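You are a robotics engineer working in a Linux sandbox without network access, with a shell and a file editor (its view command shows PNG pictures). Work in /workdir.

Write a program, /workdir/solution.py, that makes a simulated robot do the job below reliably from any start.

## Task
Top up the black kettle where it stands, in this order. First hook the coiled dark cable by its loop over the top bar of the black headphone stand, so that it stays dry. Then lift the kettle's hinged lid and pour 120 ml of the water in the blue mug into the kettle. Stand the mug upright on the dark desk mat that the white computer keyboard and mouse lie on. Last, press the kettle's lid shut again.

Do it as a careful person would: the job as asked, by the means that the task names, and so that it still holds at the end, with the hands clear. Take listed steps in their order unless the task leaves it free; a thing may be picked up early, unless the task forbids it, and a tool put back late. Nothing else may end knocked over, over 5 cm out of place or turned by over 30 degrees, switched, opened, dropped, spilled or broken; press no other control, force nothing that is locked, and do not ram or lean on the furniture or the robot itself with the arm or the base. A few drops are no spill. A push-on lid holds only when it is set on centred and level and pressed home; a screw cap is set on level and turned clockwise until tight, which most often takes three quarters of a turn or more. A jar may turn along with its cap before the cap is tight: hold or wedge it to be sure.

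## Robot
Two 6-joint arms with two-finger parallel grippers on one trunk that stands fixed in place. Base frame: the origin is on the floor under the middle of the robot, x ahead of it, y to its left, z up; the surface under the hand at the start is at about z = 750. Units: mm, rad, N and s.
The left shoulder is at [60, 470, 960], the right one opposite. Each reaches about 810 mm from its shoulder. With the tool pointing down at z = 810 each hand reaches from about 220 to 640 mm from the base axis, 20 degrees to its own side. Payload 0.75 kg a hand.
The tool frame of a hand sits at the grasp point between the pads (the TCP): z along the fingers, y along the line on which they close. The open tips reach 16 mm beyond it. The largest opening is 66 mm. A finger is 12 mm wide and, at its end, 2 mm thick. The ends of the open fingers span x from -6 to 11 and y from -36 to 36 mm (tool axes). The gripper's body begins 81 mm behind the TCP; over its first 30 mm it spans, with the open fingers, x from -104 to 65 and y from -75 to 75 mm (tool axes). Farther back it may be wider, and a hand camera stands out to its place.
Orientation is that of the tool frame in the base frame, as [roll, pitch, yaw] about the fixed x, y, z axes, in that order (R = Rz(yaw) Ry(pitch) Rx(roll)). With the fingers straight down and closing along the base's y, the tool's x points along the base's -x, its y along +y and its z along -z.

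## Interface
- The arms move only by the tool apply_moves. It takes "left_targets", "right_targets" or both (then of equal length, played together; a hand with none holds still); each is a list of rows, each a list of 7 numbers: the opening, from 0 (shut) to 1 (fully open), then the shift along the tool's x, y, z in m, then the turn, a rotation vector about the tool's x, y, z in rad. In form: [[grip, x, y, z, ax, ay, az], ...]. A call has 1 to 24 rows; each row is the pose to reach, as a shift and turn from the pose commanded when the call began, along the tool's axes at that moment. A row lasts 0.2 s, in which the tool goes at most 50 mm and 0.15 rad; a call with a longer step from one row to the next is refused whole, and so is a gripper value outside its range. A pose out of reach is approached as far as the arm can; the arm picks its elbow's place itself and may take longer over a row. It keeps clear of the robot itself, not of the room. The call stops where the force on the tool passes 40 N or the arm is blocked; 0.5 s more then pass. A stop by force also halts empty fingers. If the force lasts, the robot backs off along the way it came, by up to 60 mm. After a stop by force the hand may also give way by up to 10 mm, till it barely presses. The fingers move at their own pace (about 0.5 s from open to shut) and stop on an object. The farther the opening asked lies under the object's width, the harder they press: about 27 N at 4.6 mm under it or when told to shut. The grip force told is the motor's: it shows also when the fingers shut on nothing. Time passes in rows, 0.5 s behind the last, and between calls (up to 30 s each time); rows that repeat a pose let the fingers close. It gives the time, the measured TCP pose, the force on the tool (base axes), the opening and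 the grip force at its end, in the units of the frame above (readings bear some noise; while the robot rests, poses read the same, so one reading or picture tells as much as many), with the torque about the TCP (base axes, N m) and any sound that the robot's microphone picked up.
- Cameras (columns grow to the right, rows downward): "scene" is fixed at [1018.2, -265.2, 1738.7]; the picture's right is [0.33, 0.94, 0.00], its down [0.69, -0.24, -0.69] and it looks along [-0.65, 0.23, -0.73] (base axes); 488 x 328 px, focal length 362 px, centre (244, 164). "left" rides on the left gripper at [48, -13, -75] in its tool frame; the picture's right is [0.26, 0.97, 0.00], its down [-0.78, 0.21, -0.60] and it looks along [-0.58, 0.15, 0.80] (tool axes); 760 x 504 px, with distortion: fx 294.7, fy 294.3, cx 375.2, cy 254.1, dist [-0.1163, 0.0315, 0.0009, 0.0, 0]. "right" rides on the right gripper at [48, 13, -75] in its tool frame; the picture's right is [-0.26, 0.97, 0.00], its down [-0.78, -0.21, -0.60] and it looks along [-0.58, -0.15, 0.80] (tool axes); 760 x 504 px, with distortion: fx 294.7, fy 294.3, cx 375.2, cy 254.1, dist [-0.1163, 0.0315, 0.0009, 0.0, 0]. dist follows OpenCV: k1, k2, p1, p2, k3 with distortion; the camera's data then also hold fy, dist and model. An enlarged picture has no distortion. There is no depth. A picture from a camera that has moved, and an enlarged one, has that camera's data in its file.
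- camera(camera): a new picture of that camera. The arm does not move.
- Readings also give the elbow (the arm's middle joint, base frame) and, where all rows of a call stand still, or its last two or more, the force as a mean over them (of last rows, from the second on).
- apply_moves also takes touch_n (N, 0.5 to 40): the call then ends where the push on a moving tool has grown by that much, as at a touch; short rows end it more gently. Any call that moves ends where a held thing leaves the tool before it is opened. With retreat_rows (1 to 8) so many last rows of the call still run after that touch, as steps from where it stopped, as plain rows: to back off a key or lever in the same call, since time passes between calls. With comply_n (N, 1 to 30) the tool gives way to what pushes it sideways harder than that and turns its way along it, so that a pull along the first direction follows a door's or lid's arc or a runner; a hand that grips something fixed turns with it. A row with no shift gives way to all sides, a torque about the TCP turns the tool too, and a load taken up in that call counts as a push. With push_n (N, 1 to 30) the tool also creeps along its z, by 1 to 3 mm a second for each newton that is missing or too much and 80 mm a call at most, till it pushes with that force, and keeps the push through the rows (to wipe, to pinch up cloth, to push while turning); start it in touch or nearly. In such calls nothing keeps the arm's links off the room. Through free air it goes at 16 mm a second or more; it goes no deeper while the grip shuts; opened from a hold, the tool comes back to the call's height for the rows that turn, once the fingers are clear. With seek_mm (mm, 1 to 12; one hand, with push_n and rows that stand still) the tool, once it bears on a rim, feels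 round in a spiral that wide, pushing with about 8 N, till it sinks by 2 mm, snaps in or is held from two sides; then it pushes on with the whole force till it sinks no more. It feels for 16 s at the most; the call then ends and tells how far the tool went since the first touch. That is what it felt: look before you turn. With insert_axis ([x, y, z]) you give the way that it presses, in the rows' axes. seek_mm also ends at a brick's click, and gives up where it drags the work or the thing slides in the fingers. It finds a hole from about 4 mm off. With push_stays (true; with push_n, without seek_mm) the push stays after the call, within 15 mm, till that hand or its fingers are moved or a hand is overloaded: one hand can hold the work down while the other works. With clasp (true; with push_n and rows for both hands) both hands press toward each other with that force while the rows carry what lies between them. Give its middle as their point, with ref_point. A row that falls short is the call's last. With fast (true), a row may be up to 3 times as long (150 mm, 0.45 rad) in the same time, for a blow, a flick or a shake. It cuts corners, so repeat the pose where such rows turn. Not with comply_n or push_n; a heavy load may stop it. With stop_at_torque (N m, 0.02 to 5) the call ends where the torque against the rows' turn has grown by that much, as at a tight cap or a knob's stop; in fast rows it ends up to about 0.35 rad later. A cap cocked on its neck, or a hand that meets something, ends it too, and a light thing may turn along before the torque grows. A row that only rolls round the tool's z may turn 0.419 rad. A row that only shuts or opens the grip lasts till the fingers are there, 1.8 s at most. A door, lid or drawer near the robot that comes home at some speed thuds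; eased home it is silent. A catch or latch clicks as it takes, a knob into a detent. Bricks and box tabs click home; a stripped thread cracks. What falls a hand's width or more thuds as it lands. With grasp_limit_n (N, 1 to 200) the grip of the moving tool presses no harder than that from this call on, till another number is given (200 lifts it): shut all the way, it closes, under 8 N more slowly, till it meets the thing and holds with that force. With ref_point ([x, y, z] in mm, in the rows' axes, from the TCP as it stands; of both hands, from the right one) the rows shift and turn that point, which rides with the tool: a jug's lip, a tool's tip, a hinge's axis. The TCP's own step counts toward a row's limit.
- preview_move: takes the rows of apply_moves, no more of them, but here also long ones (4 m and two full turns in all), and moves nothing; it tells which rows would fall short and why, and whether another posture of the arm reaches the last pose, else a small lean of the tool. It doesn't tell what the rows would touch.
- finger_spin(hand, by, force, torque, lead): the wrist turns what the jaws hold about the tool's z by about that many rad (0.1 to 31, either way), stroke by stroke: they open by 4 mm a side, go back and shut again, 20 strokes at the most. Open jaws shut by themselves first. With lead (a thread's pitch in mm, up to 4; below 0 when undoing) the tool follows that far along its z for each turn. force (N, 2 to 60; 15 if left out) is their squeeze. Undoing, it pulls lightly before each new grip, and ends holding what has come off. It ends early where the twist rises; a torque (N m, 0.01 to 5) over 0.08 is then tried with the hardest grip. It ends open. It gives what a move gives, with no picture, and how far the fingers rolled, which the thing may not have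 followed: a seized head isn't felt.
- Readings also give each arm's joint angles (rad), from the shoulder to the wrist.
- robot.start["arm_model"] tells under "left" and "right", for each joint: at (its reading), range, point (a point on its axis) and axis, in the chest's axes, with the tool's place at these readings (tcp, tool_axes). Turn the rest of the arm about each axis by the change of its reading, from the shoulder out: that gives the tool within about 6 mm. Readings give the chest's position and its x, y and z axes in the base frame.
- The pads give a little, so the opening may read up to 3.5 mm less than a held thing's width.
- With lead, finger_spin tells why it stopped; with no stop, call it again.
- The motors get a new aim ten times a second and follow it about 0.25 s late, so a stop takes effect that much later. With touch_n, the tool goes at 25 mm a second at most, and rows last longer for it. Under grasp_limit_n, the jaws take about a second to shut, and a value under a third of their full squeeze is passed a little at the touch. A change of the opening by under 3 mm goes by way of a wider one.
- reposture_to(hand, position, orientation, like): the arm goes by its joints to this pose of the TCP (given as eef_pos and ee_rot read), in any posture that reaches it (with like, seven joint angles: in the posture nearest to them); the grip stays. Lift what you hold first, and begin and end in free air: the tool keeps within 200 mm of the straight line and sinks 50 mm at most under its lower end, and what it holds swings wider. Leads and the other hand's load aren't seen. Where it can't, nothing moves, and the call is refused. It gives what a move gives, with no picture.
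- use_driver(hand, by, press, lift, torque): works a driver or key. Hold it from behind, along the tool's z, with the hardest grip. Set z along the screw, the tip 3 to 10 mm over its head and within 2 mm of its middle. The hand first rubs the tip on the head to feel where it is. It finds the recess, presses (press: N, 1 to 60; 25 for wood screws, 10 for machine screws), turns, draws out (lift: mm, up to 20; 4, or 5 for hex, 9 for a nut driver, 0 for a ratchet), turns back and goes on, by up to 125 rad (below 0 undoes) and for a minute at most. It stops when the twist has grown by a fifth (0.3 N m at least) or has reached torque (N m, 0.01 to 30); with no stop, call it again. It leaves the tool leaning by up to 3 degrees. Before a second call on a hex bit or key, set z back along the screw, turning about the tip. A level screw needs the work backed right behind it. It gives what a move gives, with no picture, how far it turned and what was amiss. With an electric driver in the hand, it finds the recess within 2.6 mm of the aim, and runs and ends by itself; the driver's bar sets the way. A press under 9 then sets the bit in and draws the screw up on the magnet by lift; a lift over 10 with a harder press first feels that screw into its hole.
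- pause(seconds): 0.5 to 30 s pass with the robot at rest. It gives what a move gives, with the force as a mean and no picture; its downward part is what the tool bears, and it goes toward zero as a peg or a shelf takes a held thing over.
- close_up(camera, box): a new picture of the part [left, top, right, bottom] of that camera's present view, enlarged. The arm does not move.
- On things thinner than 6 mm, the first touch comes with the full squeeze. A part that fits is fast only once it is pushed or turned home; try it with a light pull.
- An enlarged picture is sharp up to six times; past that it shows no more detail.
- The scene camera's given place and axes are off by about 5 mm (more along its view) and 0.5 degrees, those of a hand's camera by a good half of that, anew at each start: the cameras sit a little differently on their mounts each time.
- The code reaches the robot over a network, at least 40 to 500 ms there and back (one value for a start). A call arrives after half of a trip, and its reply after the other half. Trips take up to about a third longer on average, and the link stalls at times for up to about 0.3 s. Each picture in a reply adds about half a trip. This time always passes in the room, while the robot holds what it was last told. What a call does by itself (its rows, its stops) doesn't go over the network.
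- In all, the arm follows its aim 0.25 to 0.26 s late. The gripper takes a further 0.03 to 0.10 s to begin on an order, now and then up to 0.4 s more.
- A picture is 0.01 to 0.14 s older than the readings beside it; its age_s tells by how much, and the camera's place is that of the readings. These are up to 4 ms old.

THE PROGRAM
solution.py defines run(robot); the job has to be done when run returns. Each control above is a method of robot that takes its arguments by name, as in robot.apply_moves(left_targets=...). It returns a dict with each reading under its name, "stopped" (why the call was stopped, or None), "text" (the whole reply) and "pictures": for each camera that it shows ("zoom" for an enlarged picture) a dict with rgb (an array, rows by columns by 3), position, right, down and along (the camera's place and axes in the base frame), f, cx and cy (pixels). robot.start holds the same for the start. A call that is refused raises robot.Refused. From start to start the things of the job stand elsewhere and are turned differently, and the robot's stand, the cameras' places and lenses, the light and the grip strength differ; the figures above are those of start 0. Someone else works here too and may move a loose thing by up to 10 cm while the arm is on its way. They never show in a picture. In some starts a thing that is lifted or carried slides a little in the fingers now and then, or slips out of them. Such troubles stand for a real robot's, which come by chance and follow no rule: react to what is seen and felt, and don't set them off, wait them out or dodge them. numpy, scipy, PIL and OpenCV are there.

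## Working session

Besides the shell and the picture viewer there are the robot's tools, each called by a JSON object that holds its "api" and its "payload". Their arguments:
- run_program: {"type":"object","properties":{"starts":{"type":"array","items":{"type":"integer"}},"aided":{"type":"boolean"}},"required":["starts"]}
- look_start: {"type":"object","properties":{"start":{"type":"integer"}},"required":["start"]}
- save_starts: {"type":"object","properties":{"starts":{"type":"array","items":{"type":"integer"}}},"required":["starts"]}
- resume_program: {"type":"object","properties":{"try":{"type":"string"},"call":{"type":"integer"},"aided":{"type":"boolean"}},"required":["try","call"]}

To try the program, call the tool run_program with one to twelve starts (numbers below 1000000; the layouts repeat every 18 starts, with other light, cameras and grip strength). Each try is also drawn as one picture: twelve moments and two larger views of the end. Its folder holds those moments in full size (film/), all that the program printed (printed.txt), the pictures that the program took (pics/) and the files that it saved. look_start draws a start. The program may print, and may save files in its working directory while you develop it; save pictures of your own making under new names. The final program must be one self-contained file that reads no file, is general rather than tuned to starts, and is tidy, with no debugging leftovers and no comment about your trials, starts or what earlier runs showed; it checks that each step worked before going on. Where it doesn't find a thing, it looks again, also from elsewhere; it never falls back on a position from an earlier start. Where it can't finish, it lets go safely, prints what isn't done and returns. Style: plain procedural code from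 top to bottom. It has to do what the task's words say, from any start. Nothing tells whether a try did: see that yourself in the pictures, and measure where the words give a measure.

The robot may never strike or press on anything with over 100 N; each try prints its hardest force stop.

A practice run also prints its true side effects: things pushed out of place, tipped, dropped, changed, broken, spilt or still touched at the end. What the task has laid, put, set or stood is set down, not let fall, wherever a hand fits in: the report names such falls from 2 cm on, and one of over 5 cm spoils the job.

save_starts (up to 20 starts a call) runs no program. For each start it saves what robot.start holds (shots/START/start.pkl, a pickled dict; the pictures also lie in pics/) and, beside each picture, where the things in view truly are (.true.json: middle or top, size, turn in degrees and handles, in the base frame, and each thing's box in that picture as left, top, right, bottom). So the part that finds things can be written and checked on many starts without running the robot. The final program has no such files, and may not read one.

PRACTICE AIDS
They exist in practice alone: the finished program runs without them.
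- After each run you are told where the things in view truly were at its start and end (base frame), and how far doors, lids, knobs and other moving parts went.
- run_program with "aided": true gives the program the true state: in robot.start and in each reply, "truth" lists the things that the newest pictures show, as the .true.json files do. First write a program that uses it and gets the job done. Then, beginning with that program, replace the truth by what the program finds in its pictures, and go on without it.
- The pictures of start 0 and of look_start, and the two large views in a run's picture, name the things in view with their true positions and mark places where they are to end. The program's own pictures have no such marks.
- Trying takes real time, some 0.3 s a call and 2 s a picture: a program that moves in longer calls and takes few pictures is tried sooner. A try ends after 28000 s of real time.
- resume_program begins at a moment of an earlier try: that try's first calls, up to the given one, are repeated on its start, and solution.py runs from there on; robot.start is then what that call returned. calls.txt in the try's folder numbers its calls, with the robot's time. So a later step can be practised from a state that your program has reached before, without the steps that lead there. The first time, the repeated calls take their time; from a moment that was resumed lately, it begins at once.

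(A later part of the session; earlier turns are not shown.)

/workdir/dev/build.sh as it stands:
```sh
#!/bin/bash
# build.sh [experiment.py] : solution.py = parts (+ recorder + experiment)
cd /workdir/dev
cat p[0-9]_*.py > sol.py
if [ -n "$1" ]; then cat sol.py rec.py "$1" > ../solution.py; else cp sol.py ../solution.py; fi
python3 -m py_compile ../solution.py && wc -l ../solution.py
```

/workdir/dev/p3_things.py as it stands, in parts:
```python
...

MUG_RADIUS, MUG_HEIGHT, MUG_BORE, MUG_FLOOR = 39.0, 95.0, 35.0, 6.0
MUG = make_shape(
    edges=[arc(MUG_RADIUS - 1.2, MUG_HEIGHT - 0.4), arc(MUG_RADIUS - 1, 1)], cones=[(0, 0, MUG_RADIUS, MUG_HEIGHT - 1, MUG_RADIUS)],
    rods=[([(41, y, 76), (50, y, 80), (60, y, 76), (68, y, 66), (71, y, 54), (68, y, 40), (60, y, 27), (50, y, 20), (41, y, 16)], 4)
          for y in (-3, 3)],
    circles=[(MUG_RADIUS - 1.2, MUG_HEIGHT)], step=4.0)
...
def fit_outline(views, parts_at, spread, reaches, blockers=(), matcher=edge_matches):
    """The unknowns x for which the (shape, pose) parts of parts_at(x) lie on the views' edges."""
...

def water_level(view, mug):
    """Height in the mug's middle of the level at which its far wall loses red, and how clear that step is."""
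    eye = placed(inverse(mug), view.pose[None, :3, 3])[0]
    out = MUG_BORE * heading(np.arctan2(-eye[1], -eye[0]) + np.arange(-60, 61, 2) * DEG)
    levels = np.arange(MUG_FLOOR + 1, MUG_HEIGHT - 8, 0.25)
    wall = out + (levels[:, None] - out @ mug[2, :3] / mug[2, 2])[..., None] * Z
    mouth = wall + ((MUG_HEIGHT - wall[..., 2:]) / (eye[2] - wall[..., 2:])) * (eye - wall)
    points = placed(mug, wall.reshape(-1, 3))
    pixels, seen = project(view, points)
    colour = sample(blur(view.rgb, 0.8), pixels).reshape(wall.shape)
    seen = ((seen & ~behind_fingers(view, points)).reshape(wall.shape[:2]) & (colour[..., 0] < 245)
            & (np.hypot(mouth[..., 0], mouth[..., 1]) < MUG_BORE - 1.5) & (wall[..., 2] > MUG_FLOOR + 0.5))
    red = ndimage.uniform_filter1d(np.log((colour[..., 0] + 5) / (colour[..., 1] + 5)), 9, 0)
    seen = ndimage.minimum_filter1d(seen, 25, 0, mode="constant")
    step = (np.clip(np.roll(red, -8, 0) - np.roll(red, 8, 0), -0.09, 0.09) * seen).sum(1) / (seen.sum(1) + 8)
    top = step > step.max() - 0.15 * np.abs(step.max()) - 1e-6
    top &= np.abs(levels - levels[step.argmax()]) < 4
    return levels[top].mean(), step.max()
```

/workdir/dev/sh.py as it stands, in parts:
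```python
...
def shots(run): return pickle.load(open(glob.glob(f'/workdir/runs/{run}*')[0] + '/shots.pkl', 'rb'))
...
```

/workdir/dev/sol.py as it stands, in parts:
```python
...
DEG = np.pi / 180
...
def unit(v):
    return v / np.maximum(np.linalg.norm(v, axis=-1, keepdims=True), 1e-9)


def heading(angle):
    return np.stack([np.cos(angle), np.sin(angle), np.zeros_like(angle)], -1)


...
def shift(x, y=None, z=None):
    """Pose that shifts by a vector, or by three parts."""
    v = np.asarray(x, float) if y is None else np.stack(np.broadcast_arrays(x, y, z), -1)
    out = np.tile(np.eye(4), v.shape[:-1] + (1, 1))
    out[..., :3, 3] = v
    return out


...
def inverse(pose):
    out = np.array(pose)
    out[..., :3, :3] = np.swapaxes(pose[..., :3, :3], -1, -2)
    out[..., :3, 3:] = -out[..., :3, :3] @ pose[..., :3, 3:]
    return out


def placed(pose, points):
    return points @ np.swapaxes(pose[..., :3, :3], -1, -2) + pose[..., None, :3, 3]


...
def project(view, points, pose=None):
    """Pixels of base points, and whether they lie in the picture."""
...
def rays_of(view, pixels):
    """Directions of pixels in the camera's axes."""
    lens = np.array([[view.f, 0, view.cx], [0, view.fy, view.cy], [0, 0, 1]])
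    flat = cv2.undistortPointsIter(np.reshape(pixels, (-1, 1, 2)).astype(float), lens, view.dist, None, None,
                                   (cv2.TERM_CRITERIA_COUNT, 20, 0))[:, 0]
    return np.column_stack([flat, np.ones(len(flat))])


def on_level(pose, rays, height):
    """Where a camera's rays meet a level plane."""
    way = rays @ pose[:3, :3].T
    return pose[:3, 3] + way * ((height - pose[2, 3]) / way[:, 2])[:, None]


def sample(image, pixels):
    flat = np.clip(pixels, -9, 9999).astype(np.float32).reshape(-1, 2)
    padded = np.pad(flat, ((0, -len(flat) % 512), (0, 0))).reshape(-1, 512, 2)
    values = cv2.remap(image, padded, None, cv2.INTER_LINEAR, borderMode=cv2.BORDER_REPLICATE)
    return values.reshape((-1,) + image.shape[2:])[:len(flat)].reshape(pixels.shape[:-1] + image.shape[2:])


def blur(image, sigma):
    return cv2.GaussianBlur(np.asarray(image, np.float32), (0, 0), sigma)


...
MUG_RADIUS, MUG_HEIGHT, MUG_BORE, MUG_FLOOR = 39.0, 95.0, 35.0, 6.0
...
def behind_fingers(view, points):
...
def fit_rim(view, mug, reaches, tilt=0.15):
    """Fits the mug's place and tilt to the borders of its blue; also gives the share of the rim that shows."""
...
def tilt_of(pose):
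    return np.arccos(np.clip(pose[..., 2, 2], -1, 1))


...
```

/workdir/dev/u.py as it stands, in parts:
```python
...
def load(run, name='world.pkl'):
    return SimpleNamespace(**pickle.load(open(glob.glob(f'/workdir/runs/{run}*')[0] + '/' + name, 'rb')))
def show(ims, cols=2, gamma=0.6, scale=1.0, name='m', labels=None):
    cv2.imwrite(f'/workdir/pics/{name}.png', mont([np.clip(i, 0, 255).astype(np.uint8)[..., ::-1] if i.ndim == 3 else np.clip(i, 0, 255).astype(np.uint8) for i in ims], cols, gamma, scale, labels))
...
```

View /workdir/pics/m.png

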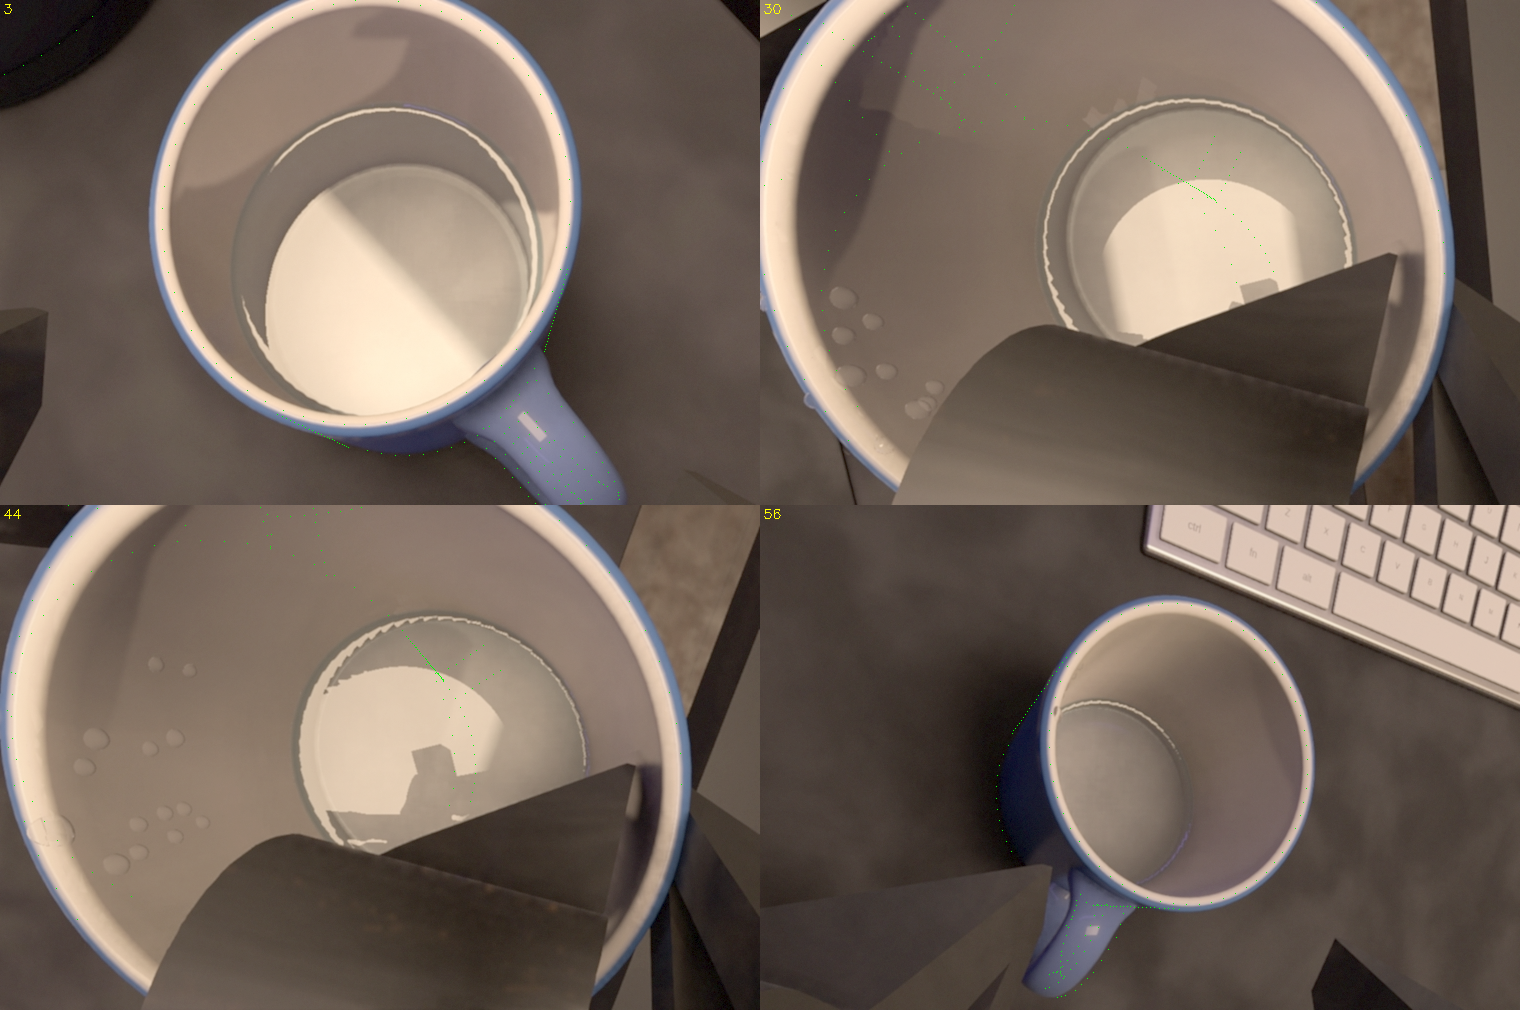

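```bash
cd /workdir/dev; ls ../runs/01[0-2]*/ ../runs/009*; cat ../runs/012*/printed.txt | cut -c1-200 | tail -30; cat e5.py | head -70
```

```text
../runs/009_start0:
calls.txt
film
film.png
log.pkl
pics
poured.pkl
printed.txt
ready.pkl
solution.py

../runs/010_start0/:
calls.txt
film
film.png
log.pkl
pics
poured.pkl
printed.txt
ready.pkl
solution.py

../runs/011_start0/:
calls.txt
film
film.png
log.pkl
pics
poured.pkl
printed.txt
ready.pkl
solution.py

../runs/012_start0/:
calls.txt
film
film.png
log.pkl
pics
poured.pkl
printed.txt
solution.py
tilted.pkl
None
CHECKPOINT tilted call 4
None
[5] over t 303.9 tcp [410.55 174.29 960.41] F [13.3, -6.4, -11.3] T [0.37, 0.07, 0.13] w 7.4 26.8
dict_keys([])
[14] after t 306.6 tcp [410.55 174.29 960.41] F [12.3, -5.8, -10.2] T [0.38, 0.06, 0.06] w 7.4 26.8 {'centre': [415.0, 142.0, 925.0], 'yaw': -119.0, 'tilt': 68, 'foot_top_z': [850.0, 1000.0]}
None
[15] back t 308.2 tcp [428.06 158.76 939.42] F [-15.1, 6.7, -3.0] T [0.0, -0.11, 0.25] w 7.3 27.0
None
CHECKPOINT poured call 19
def fit6(views, pose, reaches=(10, 6, 3, 1.5, 1)):
    base = pose @ shift(0, 0, 85)
    f = lambda x: [(MUG, base @ twist(np.r_[x[:2], 0, x[2:]]) @ shift(0, 0, -85))]
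    return f(fit_outline(views, f, [0.15, 0.15, 10, 10, 10], reaches, matcher=blue_matches))[0][1]
def play(w, arm, path, **options):
    """one row for each joint goal"""
    orders, before = [], joints_now(arm) - arm.offsets
    for goal in path - arm.offsets:
        arm.lean = np.clip(arm.lean + (goal - before) / (0.15 * DEG), -1, 1)
        orders.append(goal - droop(arm, goal) - arm.bias + PLAY * arm.lean); before = goal
    return send(w, arm, orders, **options)
def run(robot):
    robot = Recorder(robot)
    try:
        w = restore(robot, '/workdir/runs/011_start0/ready.pkl')
        L, R = w.arms['left'], w.arms['right']
        hold = L.load.pose; g = inverse(hold)
        lip = wrap(np.arctan2(g[1, 3], g[0, 3]) + np.pi); toward = 140 * DEG
        spot = np.array([380, 200, 900.]); k = spot - [0, 0, 50]
        def poses(toward, tilts):
            return shift(spot) @ turn(Z, toward) @ turn(Y, tilts) @ shift(-37, 0, -95) @ turn(Z, -lip)
        shots = w.shots = []
        print(glide(w, L, poses(toward, 40 * DEG) @ g, 6)); robot.pause(seconds=2)
        checkpoint(w, 'tilted')
        print(play(w, L, joints_for(L, poses(toward, np.array([46, 53.5, 61, 68]) * DEG) @ g)[0])); status(w, L, 'over')
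        print(robot.log[-1][3].keys())
        for i in range(8):
            shots.append(take(w, 'right') if i % 2 == 3 else zoom_on(w, 'right', k, 150))
        robot.pause(seconds=0.5); status(w, L, 'after', 'mug')
        print(play(w, L, joints_for(L, poses(toward, np.array([61, 53.5, 46, 40]) * DEG) @ g)[0])); status(w, L, 'back')
        print(glide(w, L, poses(toward, 5 * DEG) @ g, 8)); robot.pause(seconds=4)
        shots.append(take(w, 'left'))
        checkpoint(w, 'poured')
    finally:
        robot.save()
```

```bash
cd /workdir/dev; cat > t26.py <<'E'
from sh import *
def unwrap(view, mug, bore=MUG_BORE):
    eye = placed(inverse(mug), view.pose[None, :3, 3])[0]
    out = bore * heading(np.arctan2(-eye[1], -eye[0]) + np.arange(-180, 180, 0.5) * DEG)
    levels = np.arange(0, 95, 0.25)
    wall = out + (levels[:, None] - out @ mug[2, :3] / mug[2, 2])[..., None] * Z
    mouth = wall + ((MUG_HEIGHT - wall[..., 2:]) / (eye[2] - wall[..., 2:])) * (eye - wall)
    points = placed(mug, wall.reshape(-1, 3))
    pixels, seen = project(view, points)
    colour = sample(blur(view.rgb, 0.6), pixels).reshape(wall.shape)
    seen = (seen & ~behind_fingers(view, points)).reshape(wall.shape[:2]) & (np.hypot(mouth[..., 0], mouth[..., 1]) < MUG_BORE + 1)
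    return colour, seen, eye
ims = []
for run, calls in (('015', (3, 30, 44, 56)), ('014', (80, 108))):
    for v in shots(run):
        if v.call in calls:
            mug, share = fit_rim(v, v.things['mug'], (4, 2, 1), 0.03)
            c, seen, eye = unwrap(v, mug)
            print(run, v.call, eye, share, tilt_of(mug) / DEG)
            im = (c * seen[..., None])[::-1].copy()
            red = np.log((c[..., 0] + 5) / (c[..., 1] + 5)); red = ((red - np.median(red[seen])) * 1200 + 128) * seen
            im2 = np.repeat(red[::-1, :, None], 3, 2)
            for i in (im, im2):
                for z in range(10, 95, 10): i[379 - 4 * z, ::4] = (255, 255, 0)
            ims += [im[100:], im2[100:]]
show(ims, 2, 1.0, 1.0)
E
python3 t26.py
```

```text
015 3 [ 57.25 -14.78 273.55] 0.8916666666666667 0.2854354356970251
015 30 [ -2.92  17.79 173.02] 0.48333333333333334 4.482783988131428
015 44 [ -4.56  15.02 173.86] 0.55 6.4236929081503815
015 56 [ 64.61 -49.45 267.73] 1.0 0.6814195011761132
014 80 [ 56.52 -14.47 272.58] 0.9083333333333333 0.5016746388747743
014 108 [ -2.69  18.09 173.04] 0.475 4.591324060154069
```

View /workdir/pics/m.png

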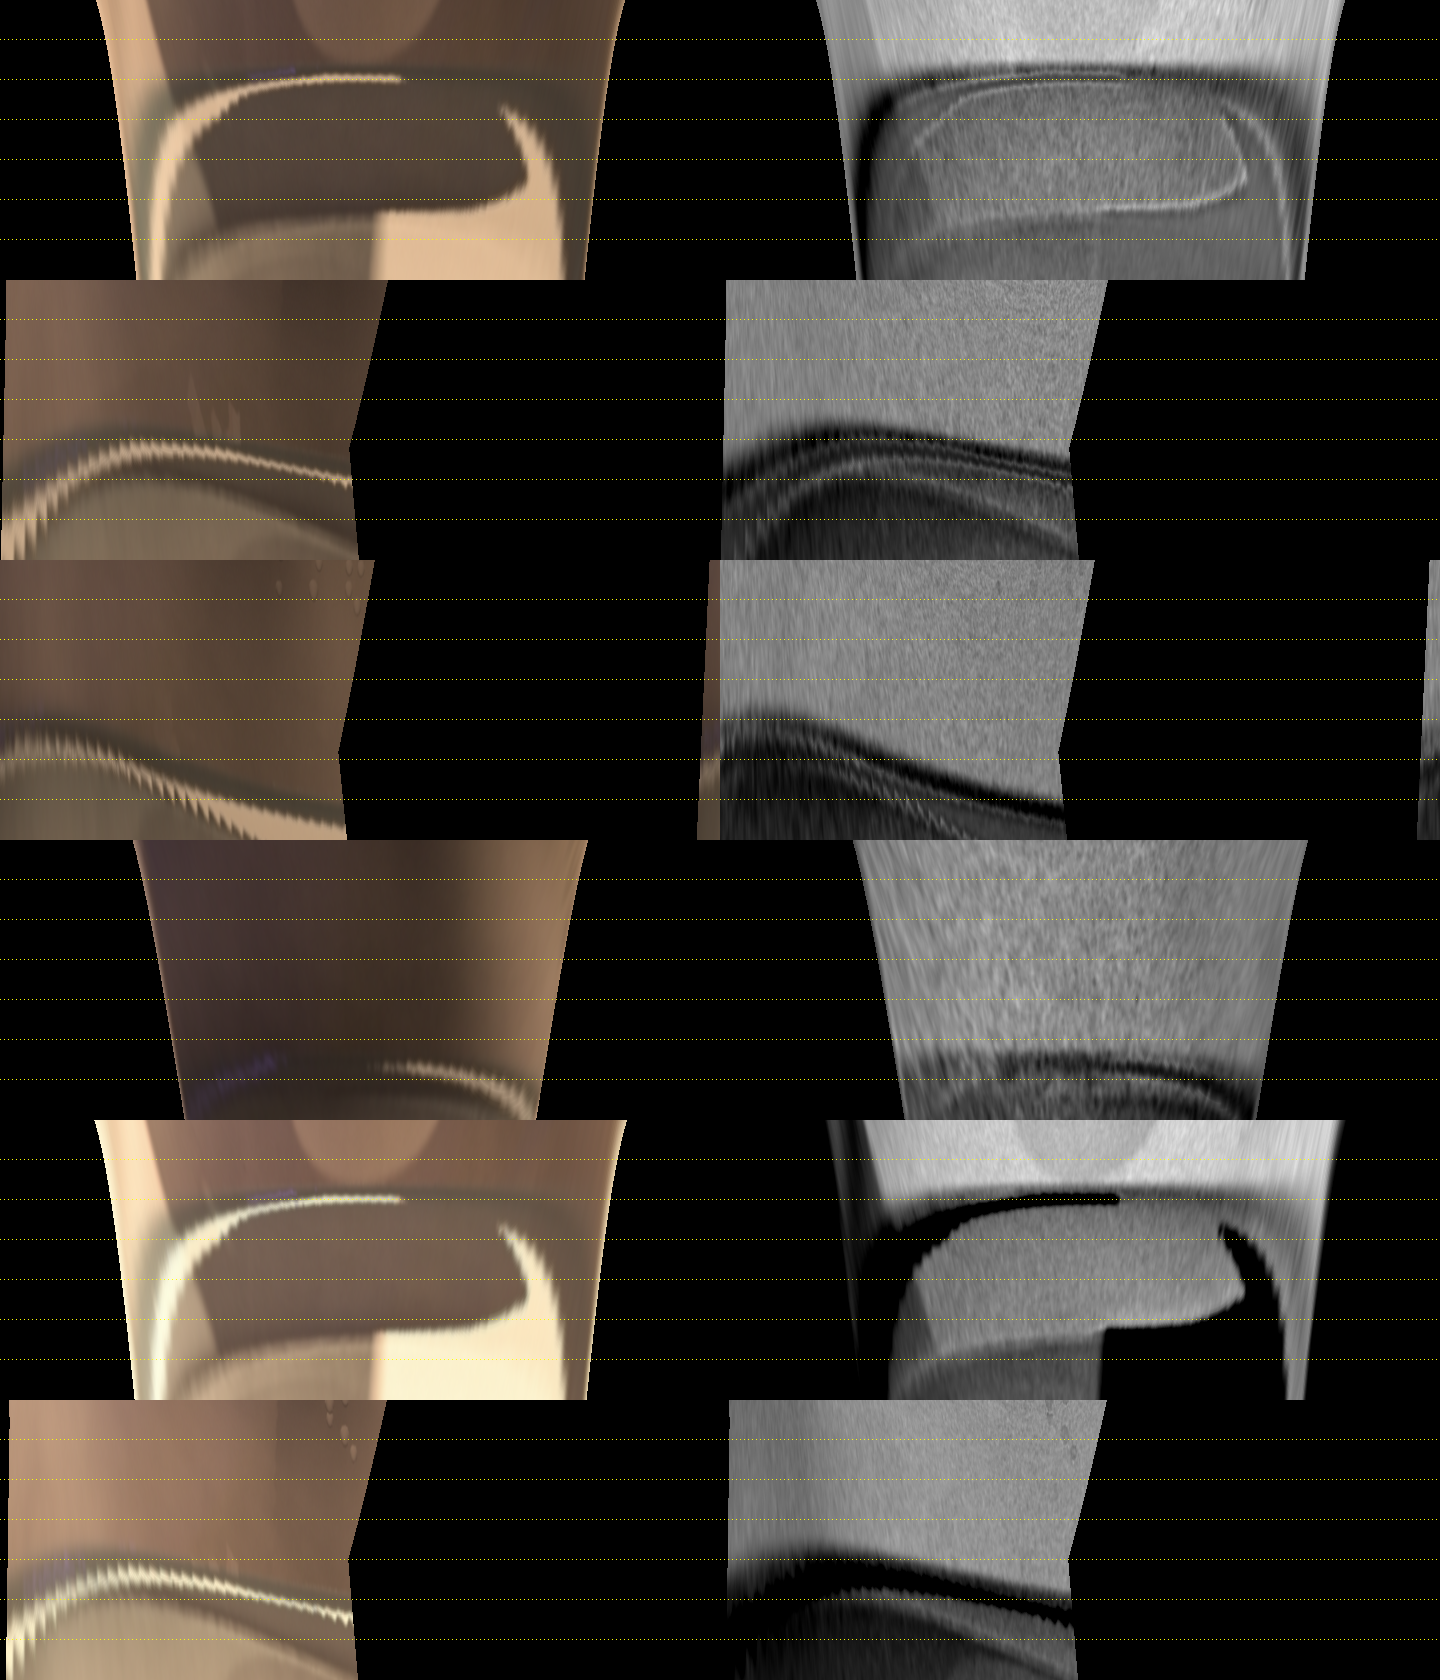

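```bash
cd /workdir/dev; cat > t27.py <<'E'
from sh import *
from scipy.optimize import least_squares as lsq
def line_points(view, mug, level, reach=4):
    """edge pixels of the water line"""
    out = heading(np.arange(0, 360, 2) * DEG)
    def ring(r): return placed(mug, r * out + (level - r * out @ mug[2, :3] / mug[2, 2])[:, None] * Z)
    P = ring(34.3)
    px, seen = project(view, P)
    n = unit(project(view, ring(35.3))[0] - px); t = unit(np.roll(px, -1, 0) - np.roll(px, 1, 0)); nn = t[:, ::-1] * [-1, 1]; n = nn * np.sign((nn * n).sum(1, keepdims=True))
    eye = placed(inverse(mug), view.pose[None, :3, 3])[0]; wall = placed(inverse(mug), P)
    mouth = wall + ((MUG_HEIGHT - wall[..., 2:]) / (eye[2] - wall[..., 2:])) * (eye - wall)
    seen &= ~behind_fingers(view, P) & (np.hypot(mouth[:, 0], mouth[:, 1]) < 32)
    size = np.linalg.norm(P - view.pose[:3, 3], axis=1) / view.f
    s = np.linspace(-reach, reach, 161)
    c = blur(view.rgb, 0.9); red = np.log((c[..., 0] + 5) / (c[..., 1] + 5))
    prof = sample(red, px[:, None] + (s / size[:, None])[..., None] * n[:, None])
    prof = ndimage.uniform_filter1d(prof, 3, 0, mode='wrap')
    step = ndimage.gaussian_filter1d(prof, 0.3 / (s[1] - s[0]), 1, order=1)
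    wide = np.roll(prof, -20, 1) - np.roll(prof, 20, 1)
    k = (step * (wide > 0.02))[:, 20:-20].argmax(1) + 20
    return (px + (s[k] / size)[:, None] * n)[seen], n[seen]
def fit(view, mug, pts, level, free):
    rays = rays_of(view, pts)
    def err(x):
        d = dict(level=level, r=free.get('R', 34.3), dx=0, dy=0); d.update(zip(free['keys'], x))
        c = placed(mug, np.array([[d['dx'], d['dy'], d['level']]]))[0]
        p = placed(inverse(mug), on_level(view.pose, rays, c[2]))
        return np.hypot(p[:, 0] - d['dx'], p[:, 1] - d['dy']) - d['r']
    x0 = [dict(level=level, r=34.3, dx=0, dy=0)[k] for k in free['keys']]
    r = lsq(err, x0, loss='cauchy', f_scale=0.2)
    return dict(zip(free['keys'], r.x.round(2))), np.median(np.abs(r.fun)).round(2), (np.abs(r.fun) < 0.3).sum()
if __name__ == '__main__':
  ims = []
  for run, calls in (('015', {3: 53, 30: 26, 44: 14, 56: 16}), ('014', {80: 53, 108: 23}), ('013', {80: 53})):
    for v in shots(run):
        if v.call in calls:
            mug, share = fit_rim(v, v.things['mug'], (4, 2, 1), 0.03)
            pts, n = line_points(v, mug, calls[v.call])
            print(run, v.call, len(pts), placed(inverse(mug), v.pose[None, :3, 3])[0])
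            for free in (dict(keys=['level', 'r']), dict(keys=['level', 'dx', 'dy']), dict(keys=['level', 'dx', 'dy'], R=35)): print('   ', fit(v, mug, pts, calls[v.call], free))
            im = v.rgb.copy()
            for u_, v_ in pts: im[int(round(v_)), int(round(u_))] = (0, 255, 0)
            ims.append(im)
  show(ims[:6], 2, 0.8, 1.0)
E
python3 t27.py | sed 's/np.float64//g'
```

```text
015 3 102 [ 57.25 -14.78 273.55]
    ({'level': (55.47), 'r': (34.37)}, (0.06), np.int64(102))
    ({'level': (55.98), 'dx': (0.13), 'dy': (-0.06)}, (0.06), np.int64(102))
    ({'level': (51.53), 'dx': (-1.03), 'dy': (0.24)}, (0.06), np.int64(102))
015 30 87 [ -2.92  17.79 173.02]
    ({'level': (23.84), 'r': (36.79)}, (0.42), np.int64(26))
    ({'level': (26.99), 'dx': (-2.13), 'dy': (-0.1)}, (0.03), np.int64(87))
    ({'level': (24.01), 'dx': (-2.11), 'dy': (-0.46)}, (0.03), np.int64(87))
015 44 91 [ -4.56  15.02 173.86]
    ({'level': (1.18), 'r': (38.35)}, (0.61), np.int64(28))
    ({'level': (15.0), 'dx': (-2.22), 'dy': (0.94)}, (0.07), np.int64(67))
    ({'level': (11.76), 'dx': (-2.17), 'dy': (0.65)}, (0.07), np.int64(67))
015 56 81 [ 64.61 -49.45 267.73]
    ({'level': (17.4), 'r': (34.72)}, (0.18), np.int64(46))
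    ({'level': (13.47), 'dx': (-0.99), 'dy': (1.91)}, (0.12), np.int64(60))
    ({'level': (12.96), 'dx': (-1.03), 'dy': (1.33)}, (0.18), np.int64(50))
014 80 102 [ 56.52 -14.47 272.58]
    ({'level': (57.88), 'r': (32.33)}, (0.17), np.int64(57))
    ({'level': (52.72), 'dx': (-0.55), 'dy': (-0.69)}, (0.08), np.int64(78))
    ({'level': (48.24), 'dx': (-1.72), 'dy': (-0.41)}, (0.08), np.int64(78))
014 108 86 [ -2.69  18.09 173.04]
    ({'level': (12.44), 'r': (38.22)}, (0.48), np.int64(23))
    ({'level': (18.48), 'dx': (-2.78), 'dy': (-0.18)}, (0.06), np.int64(86))
    ({'level': (15.33), 'dx': (-2.78), 'dy': (-0.55)}, (0.06), np.int64(86))
013 80 102 [ 57.42 -14.81 273.49]
    ({'level': (55.8), 'r': (33.16)}, (0.15), np.int64(60))
    ({'level': (52.83), 'dx': (-0.4), 'dy': (-0.52)}, (0.08), np.int64(79))
    ({'level': (48.33), 'dx': (-1.58), 'dy': (-0.23)}, (0.08), np.int64(79))
```

View /workdir/pics/m.png

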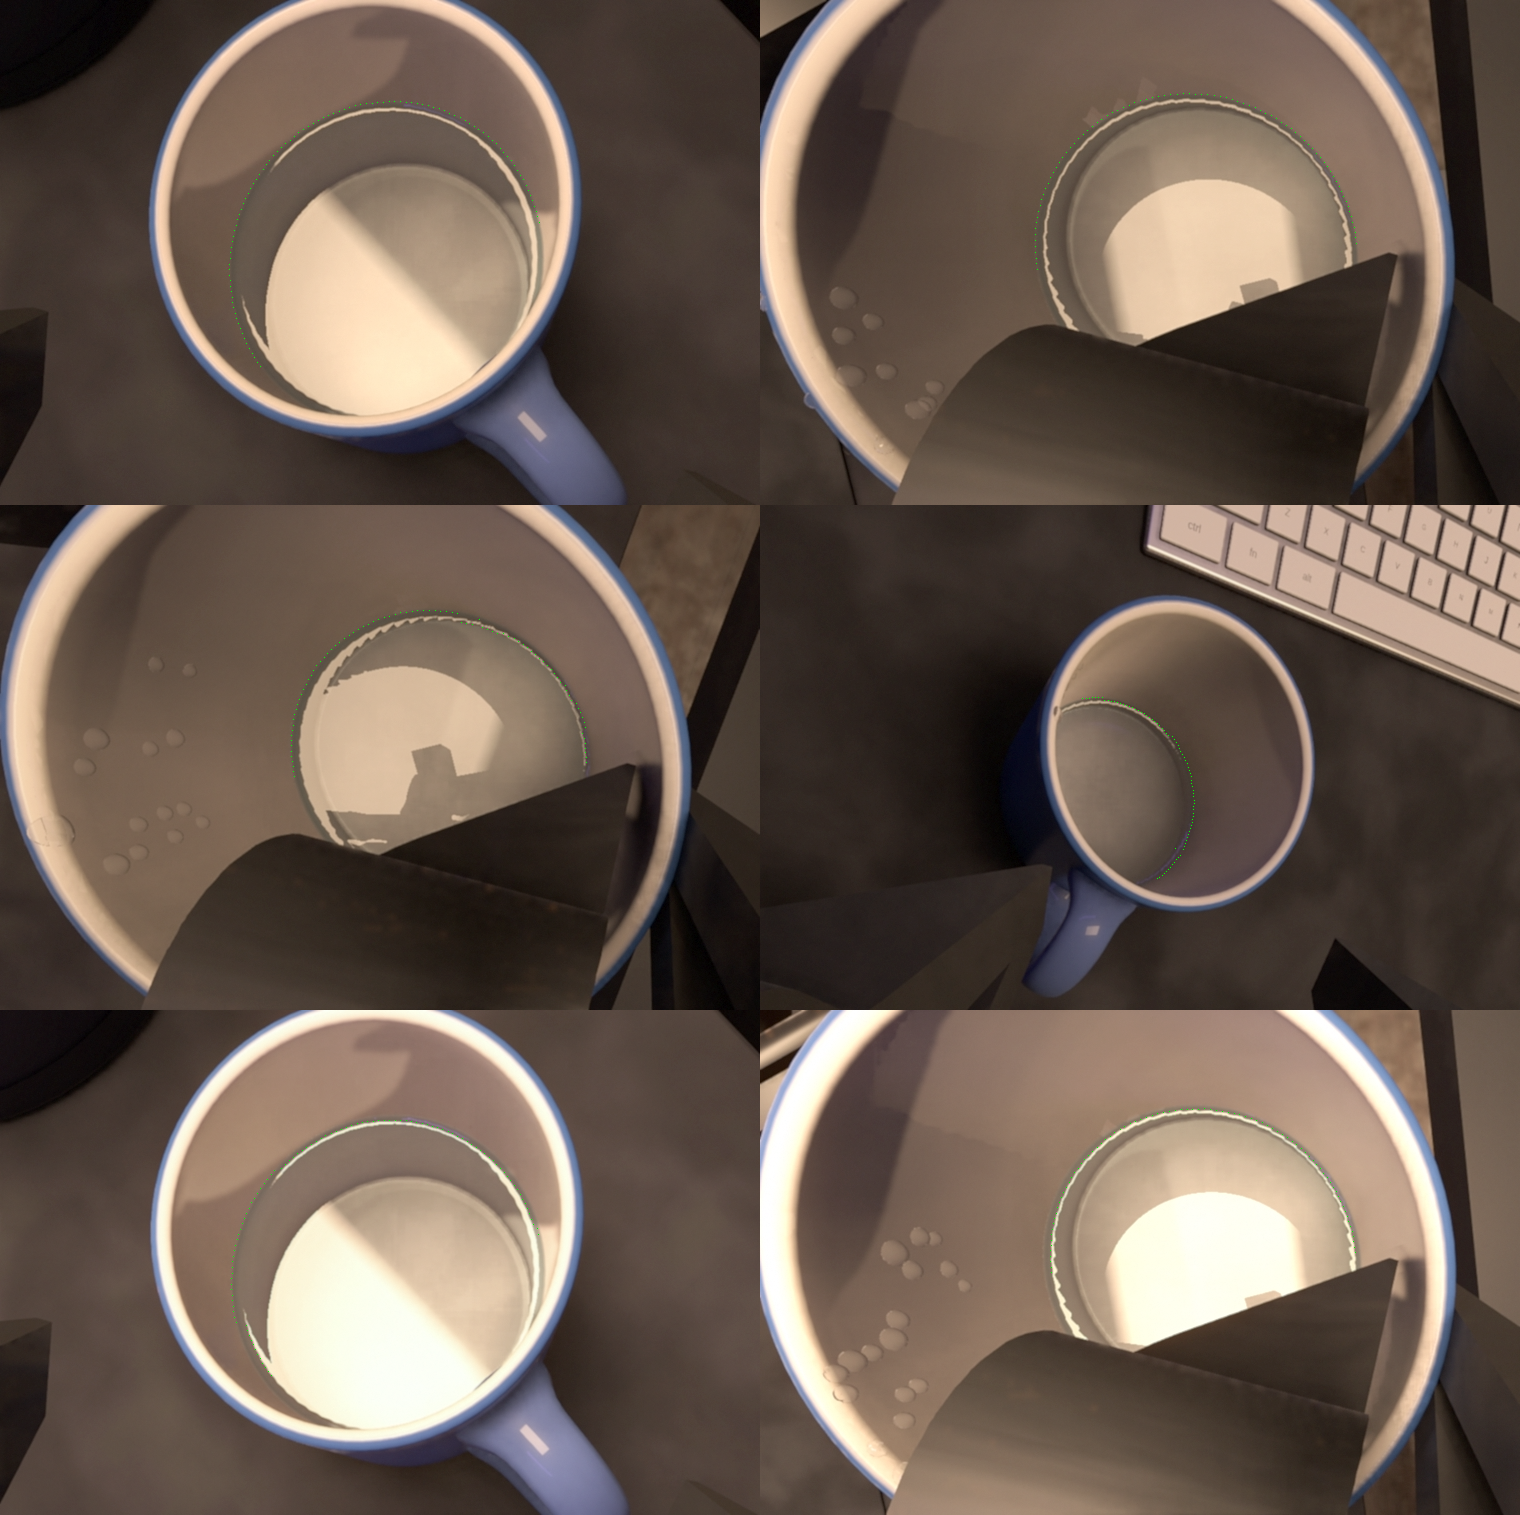

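```bash
cd /workdir/dev; cat > t28.py <<'E'
from sh import *
from t27 import *
for run, calls in (('015', {30: (26.99, -2.13, -0.1)}), ('014', {80: (55.98, .13, -.06), 108: (22.5, -2.78, -.18)})):
    for v in shots(run):
        if v.call in calls:
            mug, share = fit_rim(v, v.things['mug'], (4, 2, 1), 0.03)
            level, dx, dy = calls[v.call]
            eye = placed(inverse(mug), v.pose[None, :3, 3])[0]
            out = heading(np.arctan2(-eye[1], -eye[0]) + np.arange(-60, -30, 1) * DEG)
            print(run, v.call)
            for r in np.arange(36, 32, -0.25):
                P = placed(mug, r * out + [dx, dy, 0] + (level - r * out @ mug[2, :3] / mug[2, 2])[:, None] * Z)
                c = sample(v.rgb.astype(np.float32), project(v, P)[0]).mean(0)
                print(r, c.round(), np.log(c[0] / c[1]).round(3), np.log(c[0] / c[2]).round(3))
E
python3 t28.py | paste - - - - | head -0; python3 t28.py | pr -3 -t -w 170 -l 17
```

```text
015 30							 014 80							  014 108
36.0 [88. 69. 55.] 0.246 0.476				 36.0 [124.  95.  83.] 0.27 0.405			  36.0 [132. 103.  82.] 0.249 0.477
35.75 [88. 69. 54.] 0.247 0.479				 35.75 [124.  95.  83.] 0.269 0.407			  35.75 [132. 103.  82.] 0.248 0.479
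35.5 [88. 69. 54.] 0.249 0.479				 35.5 [124.  95.  82.] 0.269 0.41			  35.5 [132. 103.  82.] 0.249 0.479
35.25 [88. 69. 55.] 0.247 0.477				 35.25 [124.  95.  82.] 0.27 0.411			  35.25 [132. 103.  82.] 0.25 0.479
35.0 [88. 69. 54.] 0.246 0.477				 35.0 [124.  95.  82.] 0.271 0.411			  35.0 [133. 103.  82.] 0.25 0.48
34.75 [87. 69. 54.] 0.242 0.475				 34.75 [124.  94.  82.] 0.27 0.41			  34.75 [133. 104.  82.] 0.248 0.478
34.5 [87. 69. 55.] 0.23 0.454				 34.5 [123.  95.  83.] 0.259 0.398			  34.5 [133. 104.  83.] 0.241 0.469
34.25 [84. 69. 56.] 0.198 0.406				 34.25 [123.  97.  85.] 0.23 0.363			  34.25 [131. 105.  85.] 0.219 0.435
34.0 [79. 67. 55.] 0.171 0.369				 34.0 [117.  95.  86.] 0.206 0.312			  34.0 [126. 104.  85.] 0.19 0.392
33.75 [74. 63. 52.] 0.151 0.348				 33.75 [111.  91.  89.] 0.192 0.22			  33.75 [118. 100.  82.] 0.165 0.36
33.5 [73. 63. 51.] 0.146 0.351				 33.5 [111.  93.  99.] 0.181 0.116			  33.5 [112.  96.  79.] 0.151 0.345
33.25 [79. 67. 53.] 0.171 0.404				 33.25 [111.  93. 100.] 0.171 0.104			  33.25 [112.  97.  79.] 0.143 0.34
33.0 [116.  97.	 78.] 0.173 0.398			 33.0 [110.  96.  91.] 0.137 0.184			  33.0 [120. 106.  85.] 0.126 0.343
32.75 [169. 145. 121.] 0.15 0.335			 32.75 [160. 151. 134.] 0.058 0.174			  32.75 [173. 161. 134.] 0.073 0.255
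32.5 [147. 125. 102.] 0.163 0.364			 32.5 [215. 209. 187.] 0.027 0.137			  32.5 [223. 213. 183.] 0.045 0.199
32.25 [93. 76. 60.] 0.198 0.443				 32.25 [183. 175. 155.] 0.042 0.163			  32.25 [177. 165. 138.] 0.066 0.245
```

```bash
cd /workdir/dev; python3 - <<'E'
s=open('p3_things.py').read()
i=s.index('def water_level(')
s=s[:i]+'''def water_level(view, mug, loose):
    """Height of the water in the mug's middle, and the share of its edge that shows; the mug's place may be `loose` mm off."""
    colour = np.log(blur(view.rgb, 0.8) + 5)
    out = heading(np.arange(0, 360, 2) * DEG)
    ring = MUG_BORE * (out - (out @ mug[2, :3] / mug[2, 2])[:, None] * Z)
    eye = placed(inverse(mug), view.pose[None, :3, 3])[0]

    def matches(view, shape, pose, reach, blockers):
        """Like edge_matches, for the line inside which the wall loses red without growing brighter."""
        wall = placed(inverse(mug) @ pose, ring)
        mouth = wall + (MUG_HEIGHT - wall[:, 2:]) / (eye[2] - wall[:, 2:]) * (eye - wall)
        pixels, seen = project(view, placed(pose, ring))
        normals = unit(np.roll(pixels, 1, 0) - np.roll(pixels, -1, 0))[:, ::-1] * [-1, 1]
        normals *= np.sign((normals * (pixels - pixels.mean(0))).sum())
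        size = np.linalg.norm(wall - eye, axis=1) / view.f
        steps = np.linspace(-1, 1, 101)
        across = pixels[:, None] + (reach * steps / size[:, None])[..., None] * normals[:, None]
        inside, outside = (sample(colour, across + d / size.mean() * normals[:, None]) for d in (-0.45, 0.45))
        change = ndimage.uniform_filter1d(outside - inside, 3, 0, mode="wrap")
        fall = (change[..., 0] - change[..., 1:].mean(-1)) * (change[..., 1] > -0.1)
        rows, best = np.arange(len(ring)), (fall * np.exp(-0.3 * steps ** 2)).argmax(1)
        keep = (seen & ~behind_fingers(view, placed(pose, ring)) & (np.hypot(*mouth.T[:2]) < MUG_BORE - 2)
                & (fall[rows, best] > 0.025))
        return ring[keep], across[rows, best][keep], normals[keep], size[keep]
    found = []
    for guess in range(12, 80, 8):
        x = guess * Z + fit_outline([view], lambda x: [(MUG, mug @ shift(guess * Z + x))], [loose, loose, 30], (4, 3, 2, 1, 1), matcher=matches)
        points, pixels, normals, size = matches(view, MUG, mug @ shift(x), 1.5, ())
        miss = ((project(view, placed(mug @ shift(x), points))[0] - pixels) * normals).sum(1) * size
        found.append((x[2], np.sum(np.abs(miss) < 0.3) / len(ring), x))
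    return max(found, key=lambda f: f[1])
'''
s=s.replace("39.0, 95.0, 35.0, 6.0","39.0, 95.0, 34.3, 6.0")
open('p3_things.py','w').write(s)
E
./build.sh; cat > t29.py <<'E'
from sh import *
for run, calls in (('015', (3, 30, 44, 56)), ('014', (80, 108)), ('013', (80,))):
    for v in shots(run):
        if v.call in calls:
            mug, share = fit_rim(v, v.things['mug'], (4, 2, 1), 0.03)
            t = time.time()
            print(run, v.call, [water_level(v, mug, l)[1:] for l in (0.3, 8)], [water_level(v, v.things['mug'], l)[1:] for l in (8,)], round(time.time() - t, 2))
for run in ('009', '010', '011', '012'):
    w = load(run, 'poured.pkl')
    print(run, [(k, v.camera, v.f) for k, v in enumerate(w.shots) if v.camera == 'left'])
    v = w.shots[-1]
    if v.camera == 'left':
        mug, share = fit_rim(v, v.tool @ w.arms['left'].load.pose, (10, 6, 3, 1.5))
        print(share, tilt_of(mug) / DEG, water_level(v, mug, 8))
E
python3 t29.py | sed 's/np.float64//g'
```

```text
1796 ../solution.py
015 3 [((0.5777777777777777), array([ 0.  , -0.04, 55.65])), ((0.5722222222222222), array([ 0.14, -0.12, 55.97]))] [((0.5611111111111111), array([ 0.55, -0.24, 60.44]))] 0.4
015 30 [((0.12777777777777777), array([-0.02,  0.02, 34.68])), ((0.5), array([-2.21, -0.17, 26.74]))] [((0.5), array([-2.21, -0.16, 26.81]))] 0.43
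015 44 [((0.11666666666666667), array([ 0.01,  0.01, 35.85])), ((0.5166666666666667), array([-1.96,  1.93, 18.31]))] [((0.5166666666666667), array([-1.91,  1.9 , 18.44]))] 0.43
015 56 [((0.3055555555555556), array([-0.02, -0.01, 18.43])), ((0.4111111111111111), array([-1.51,  0.85, 15.05]))] [((0.40555555555555556), array([-1.79,  0.83, 17.47]))] 0.42
014 80 [((0.49444444444444446), array([-0.02, -0.11, 55.13])), ((0.5), array([ 0.04, -0.26, 55.26]))] [((0.4888888888888889), array([ 0.75, -0.29, 60.41]))] 0.46
014 108 [((0.18333333333333332), array([-0.02,  0.05, 33.3 ])), ((0.4722222222222222), array([-2.12,  0.38, 24.61]))] [((0.4666666666666667), array([-2.15,  0.29, 24.75]))] 0.4
013 80 [((0.46111111111111114), array([ 0.01, -0.01, 55.02])), ((0.4666666666666667), array([ 0.45, -0.15, 55.81]))] [((0.45555555555555555), array([ 1.18, -0.31, 60.87]))] 0.39Traceback (most recent call last):
  File "/workdir/dev/t29.py", line 10, in <module>
    print(run, [(k, v.camera, v.f) for k, v in enumerate(w.shots) if v.camera == 'left'])
                                                                     ^^^^^^^^
AttributeError: 'NoneType' object has no attribute 'camera'
```

```bash
cd /workdir/dev; cat > t29.py <<'E'
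from sh import *
for run in ('009', '010', '011', '012'):
    w = load(run, 'poured.pkl')
    S = [v for v in w.shots if v is not None and v.camera == 'left']
    for v in S[-2:]:
        mug, share = fit_rim(v, v.tool @ w.arms['left'].load.pose, (10, 6, 3, 1.5))
        l = water_level(v, mug, 8)
        print(run, round(v.f), share, tilt_of(mug) / DEG, l, 'poured', (55.5 - l[0]) * 3.696)
E
python3 t29.py | sed 's/np.float64//g'; grep -h -i "spil" ../runs/0{09,10,11,12}*/*.txt | head; ls ../runs/012*/pics | head -30
```

```text
009 295 0.0 53.95306008489681 ((12.60633637614071), (0.03888888888888889), array([-1.97, -0.68, 12.61])) poured 158.53498075378394
009 295 0.0 53.94939536559278 ((12.631618601875262), (0.03333333333333333), array([-1.72, -0.58, 12.63])) poured 158.44153764746903
010 295 0.225 40.16339819762149 ((39.985406666265234), (0.016666666666666666), array([-0.16,  0.26, 39.99])) poured 57.3419369614837
010 295 0.25833333333333336 39.990845455604614 ((44.73483518852994), (0.005555555555555556), array([ 0.05, -0.03, 44.73])) poured 39.788049143193334
011 295 0.4166666666666667 60.349414254738264 ((28.1544842575627), (0.08333333333333333), array([ 2.84, -0.46, 28.15])) poured 101.06902618404827
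011 295 0.45 5.367682206700532 ((40.31664343343632), (0.1388888888888889), array([-0.24,  0.55, 40.32])) poured 56.117685870019365
012 295 0.45 5.867681625407433 ((25.28383086606704), (0.2222222222222222), array([ 1.16, -1.63, 25.28])) poured 111.67896111901624
160_zoom.json
160_zoom.png
167_zoom.json
167_zoom.png
168_zoom.json
168_zoom.png
169_zoom.json
169_zoom.png
170_zoom.json
170_zoom.png
171_zoom.json
171_zoom.png
172_zoom.json
172_zoom.png
173_zoom.json
173_zoom.png
174_zoom.json
174_zoom.png
181_left.json
181_left.png
```

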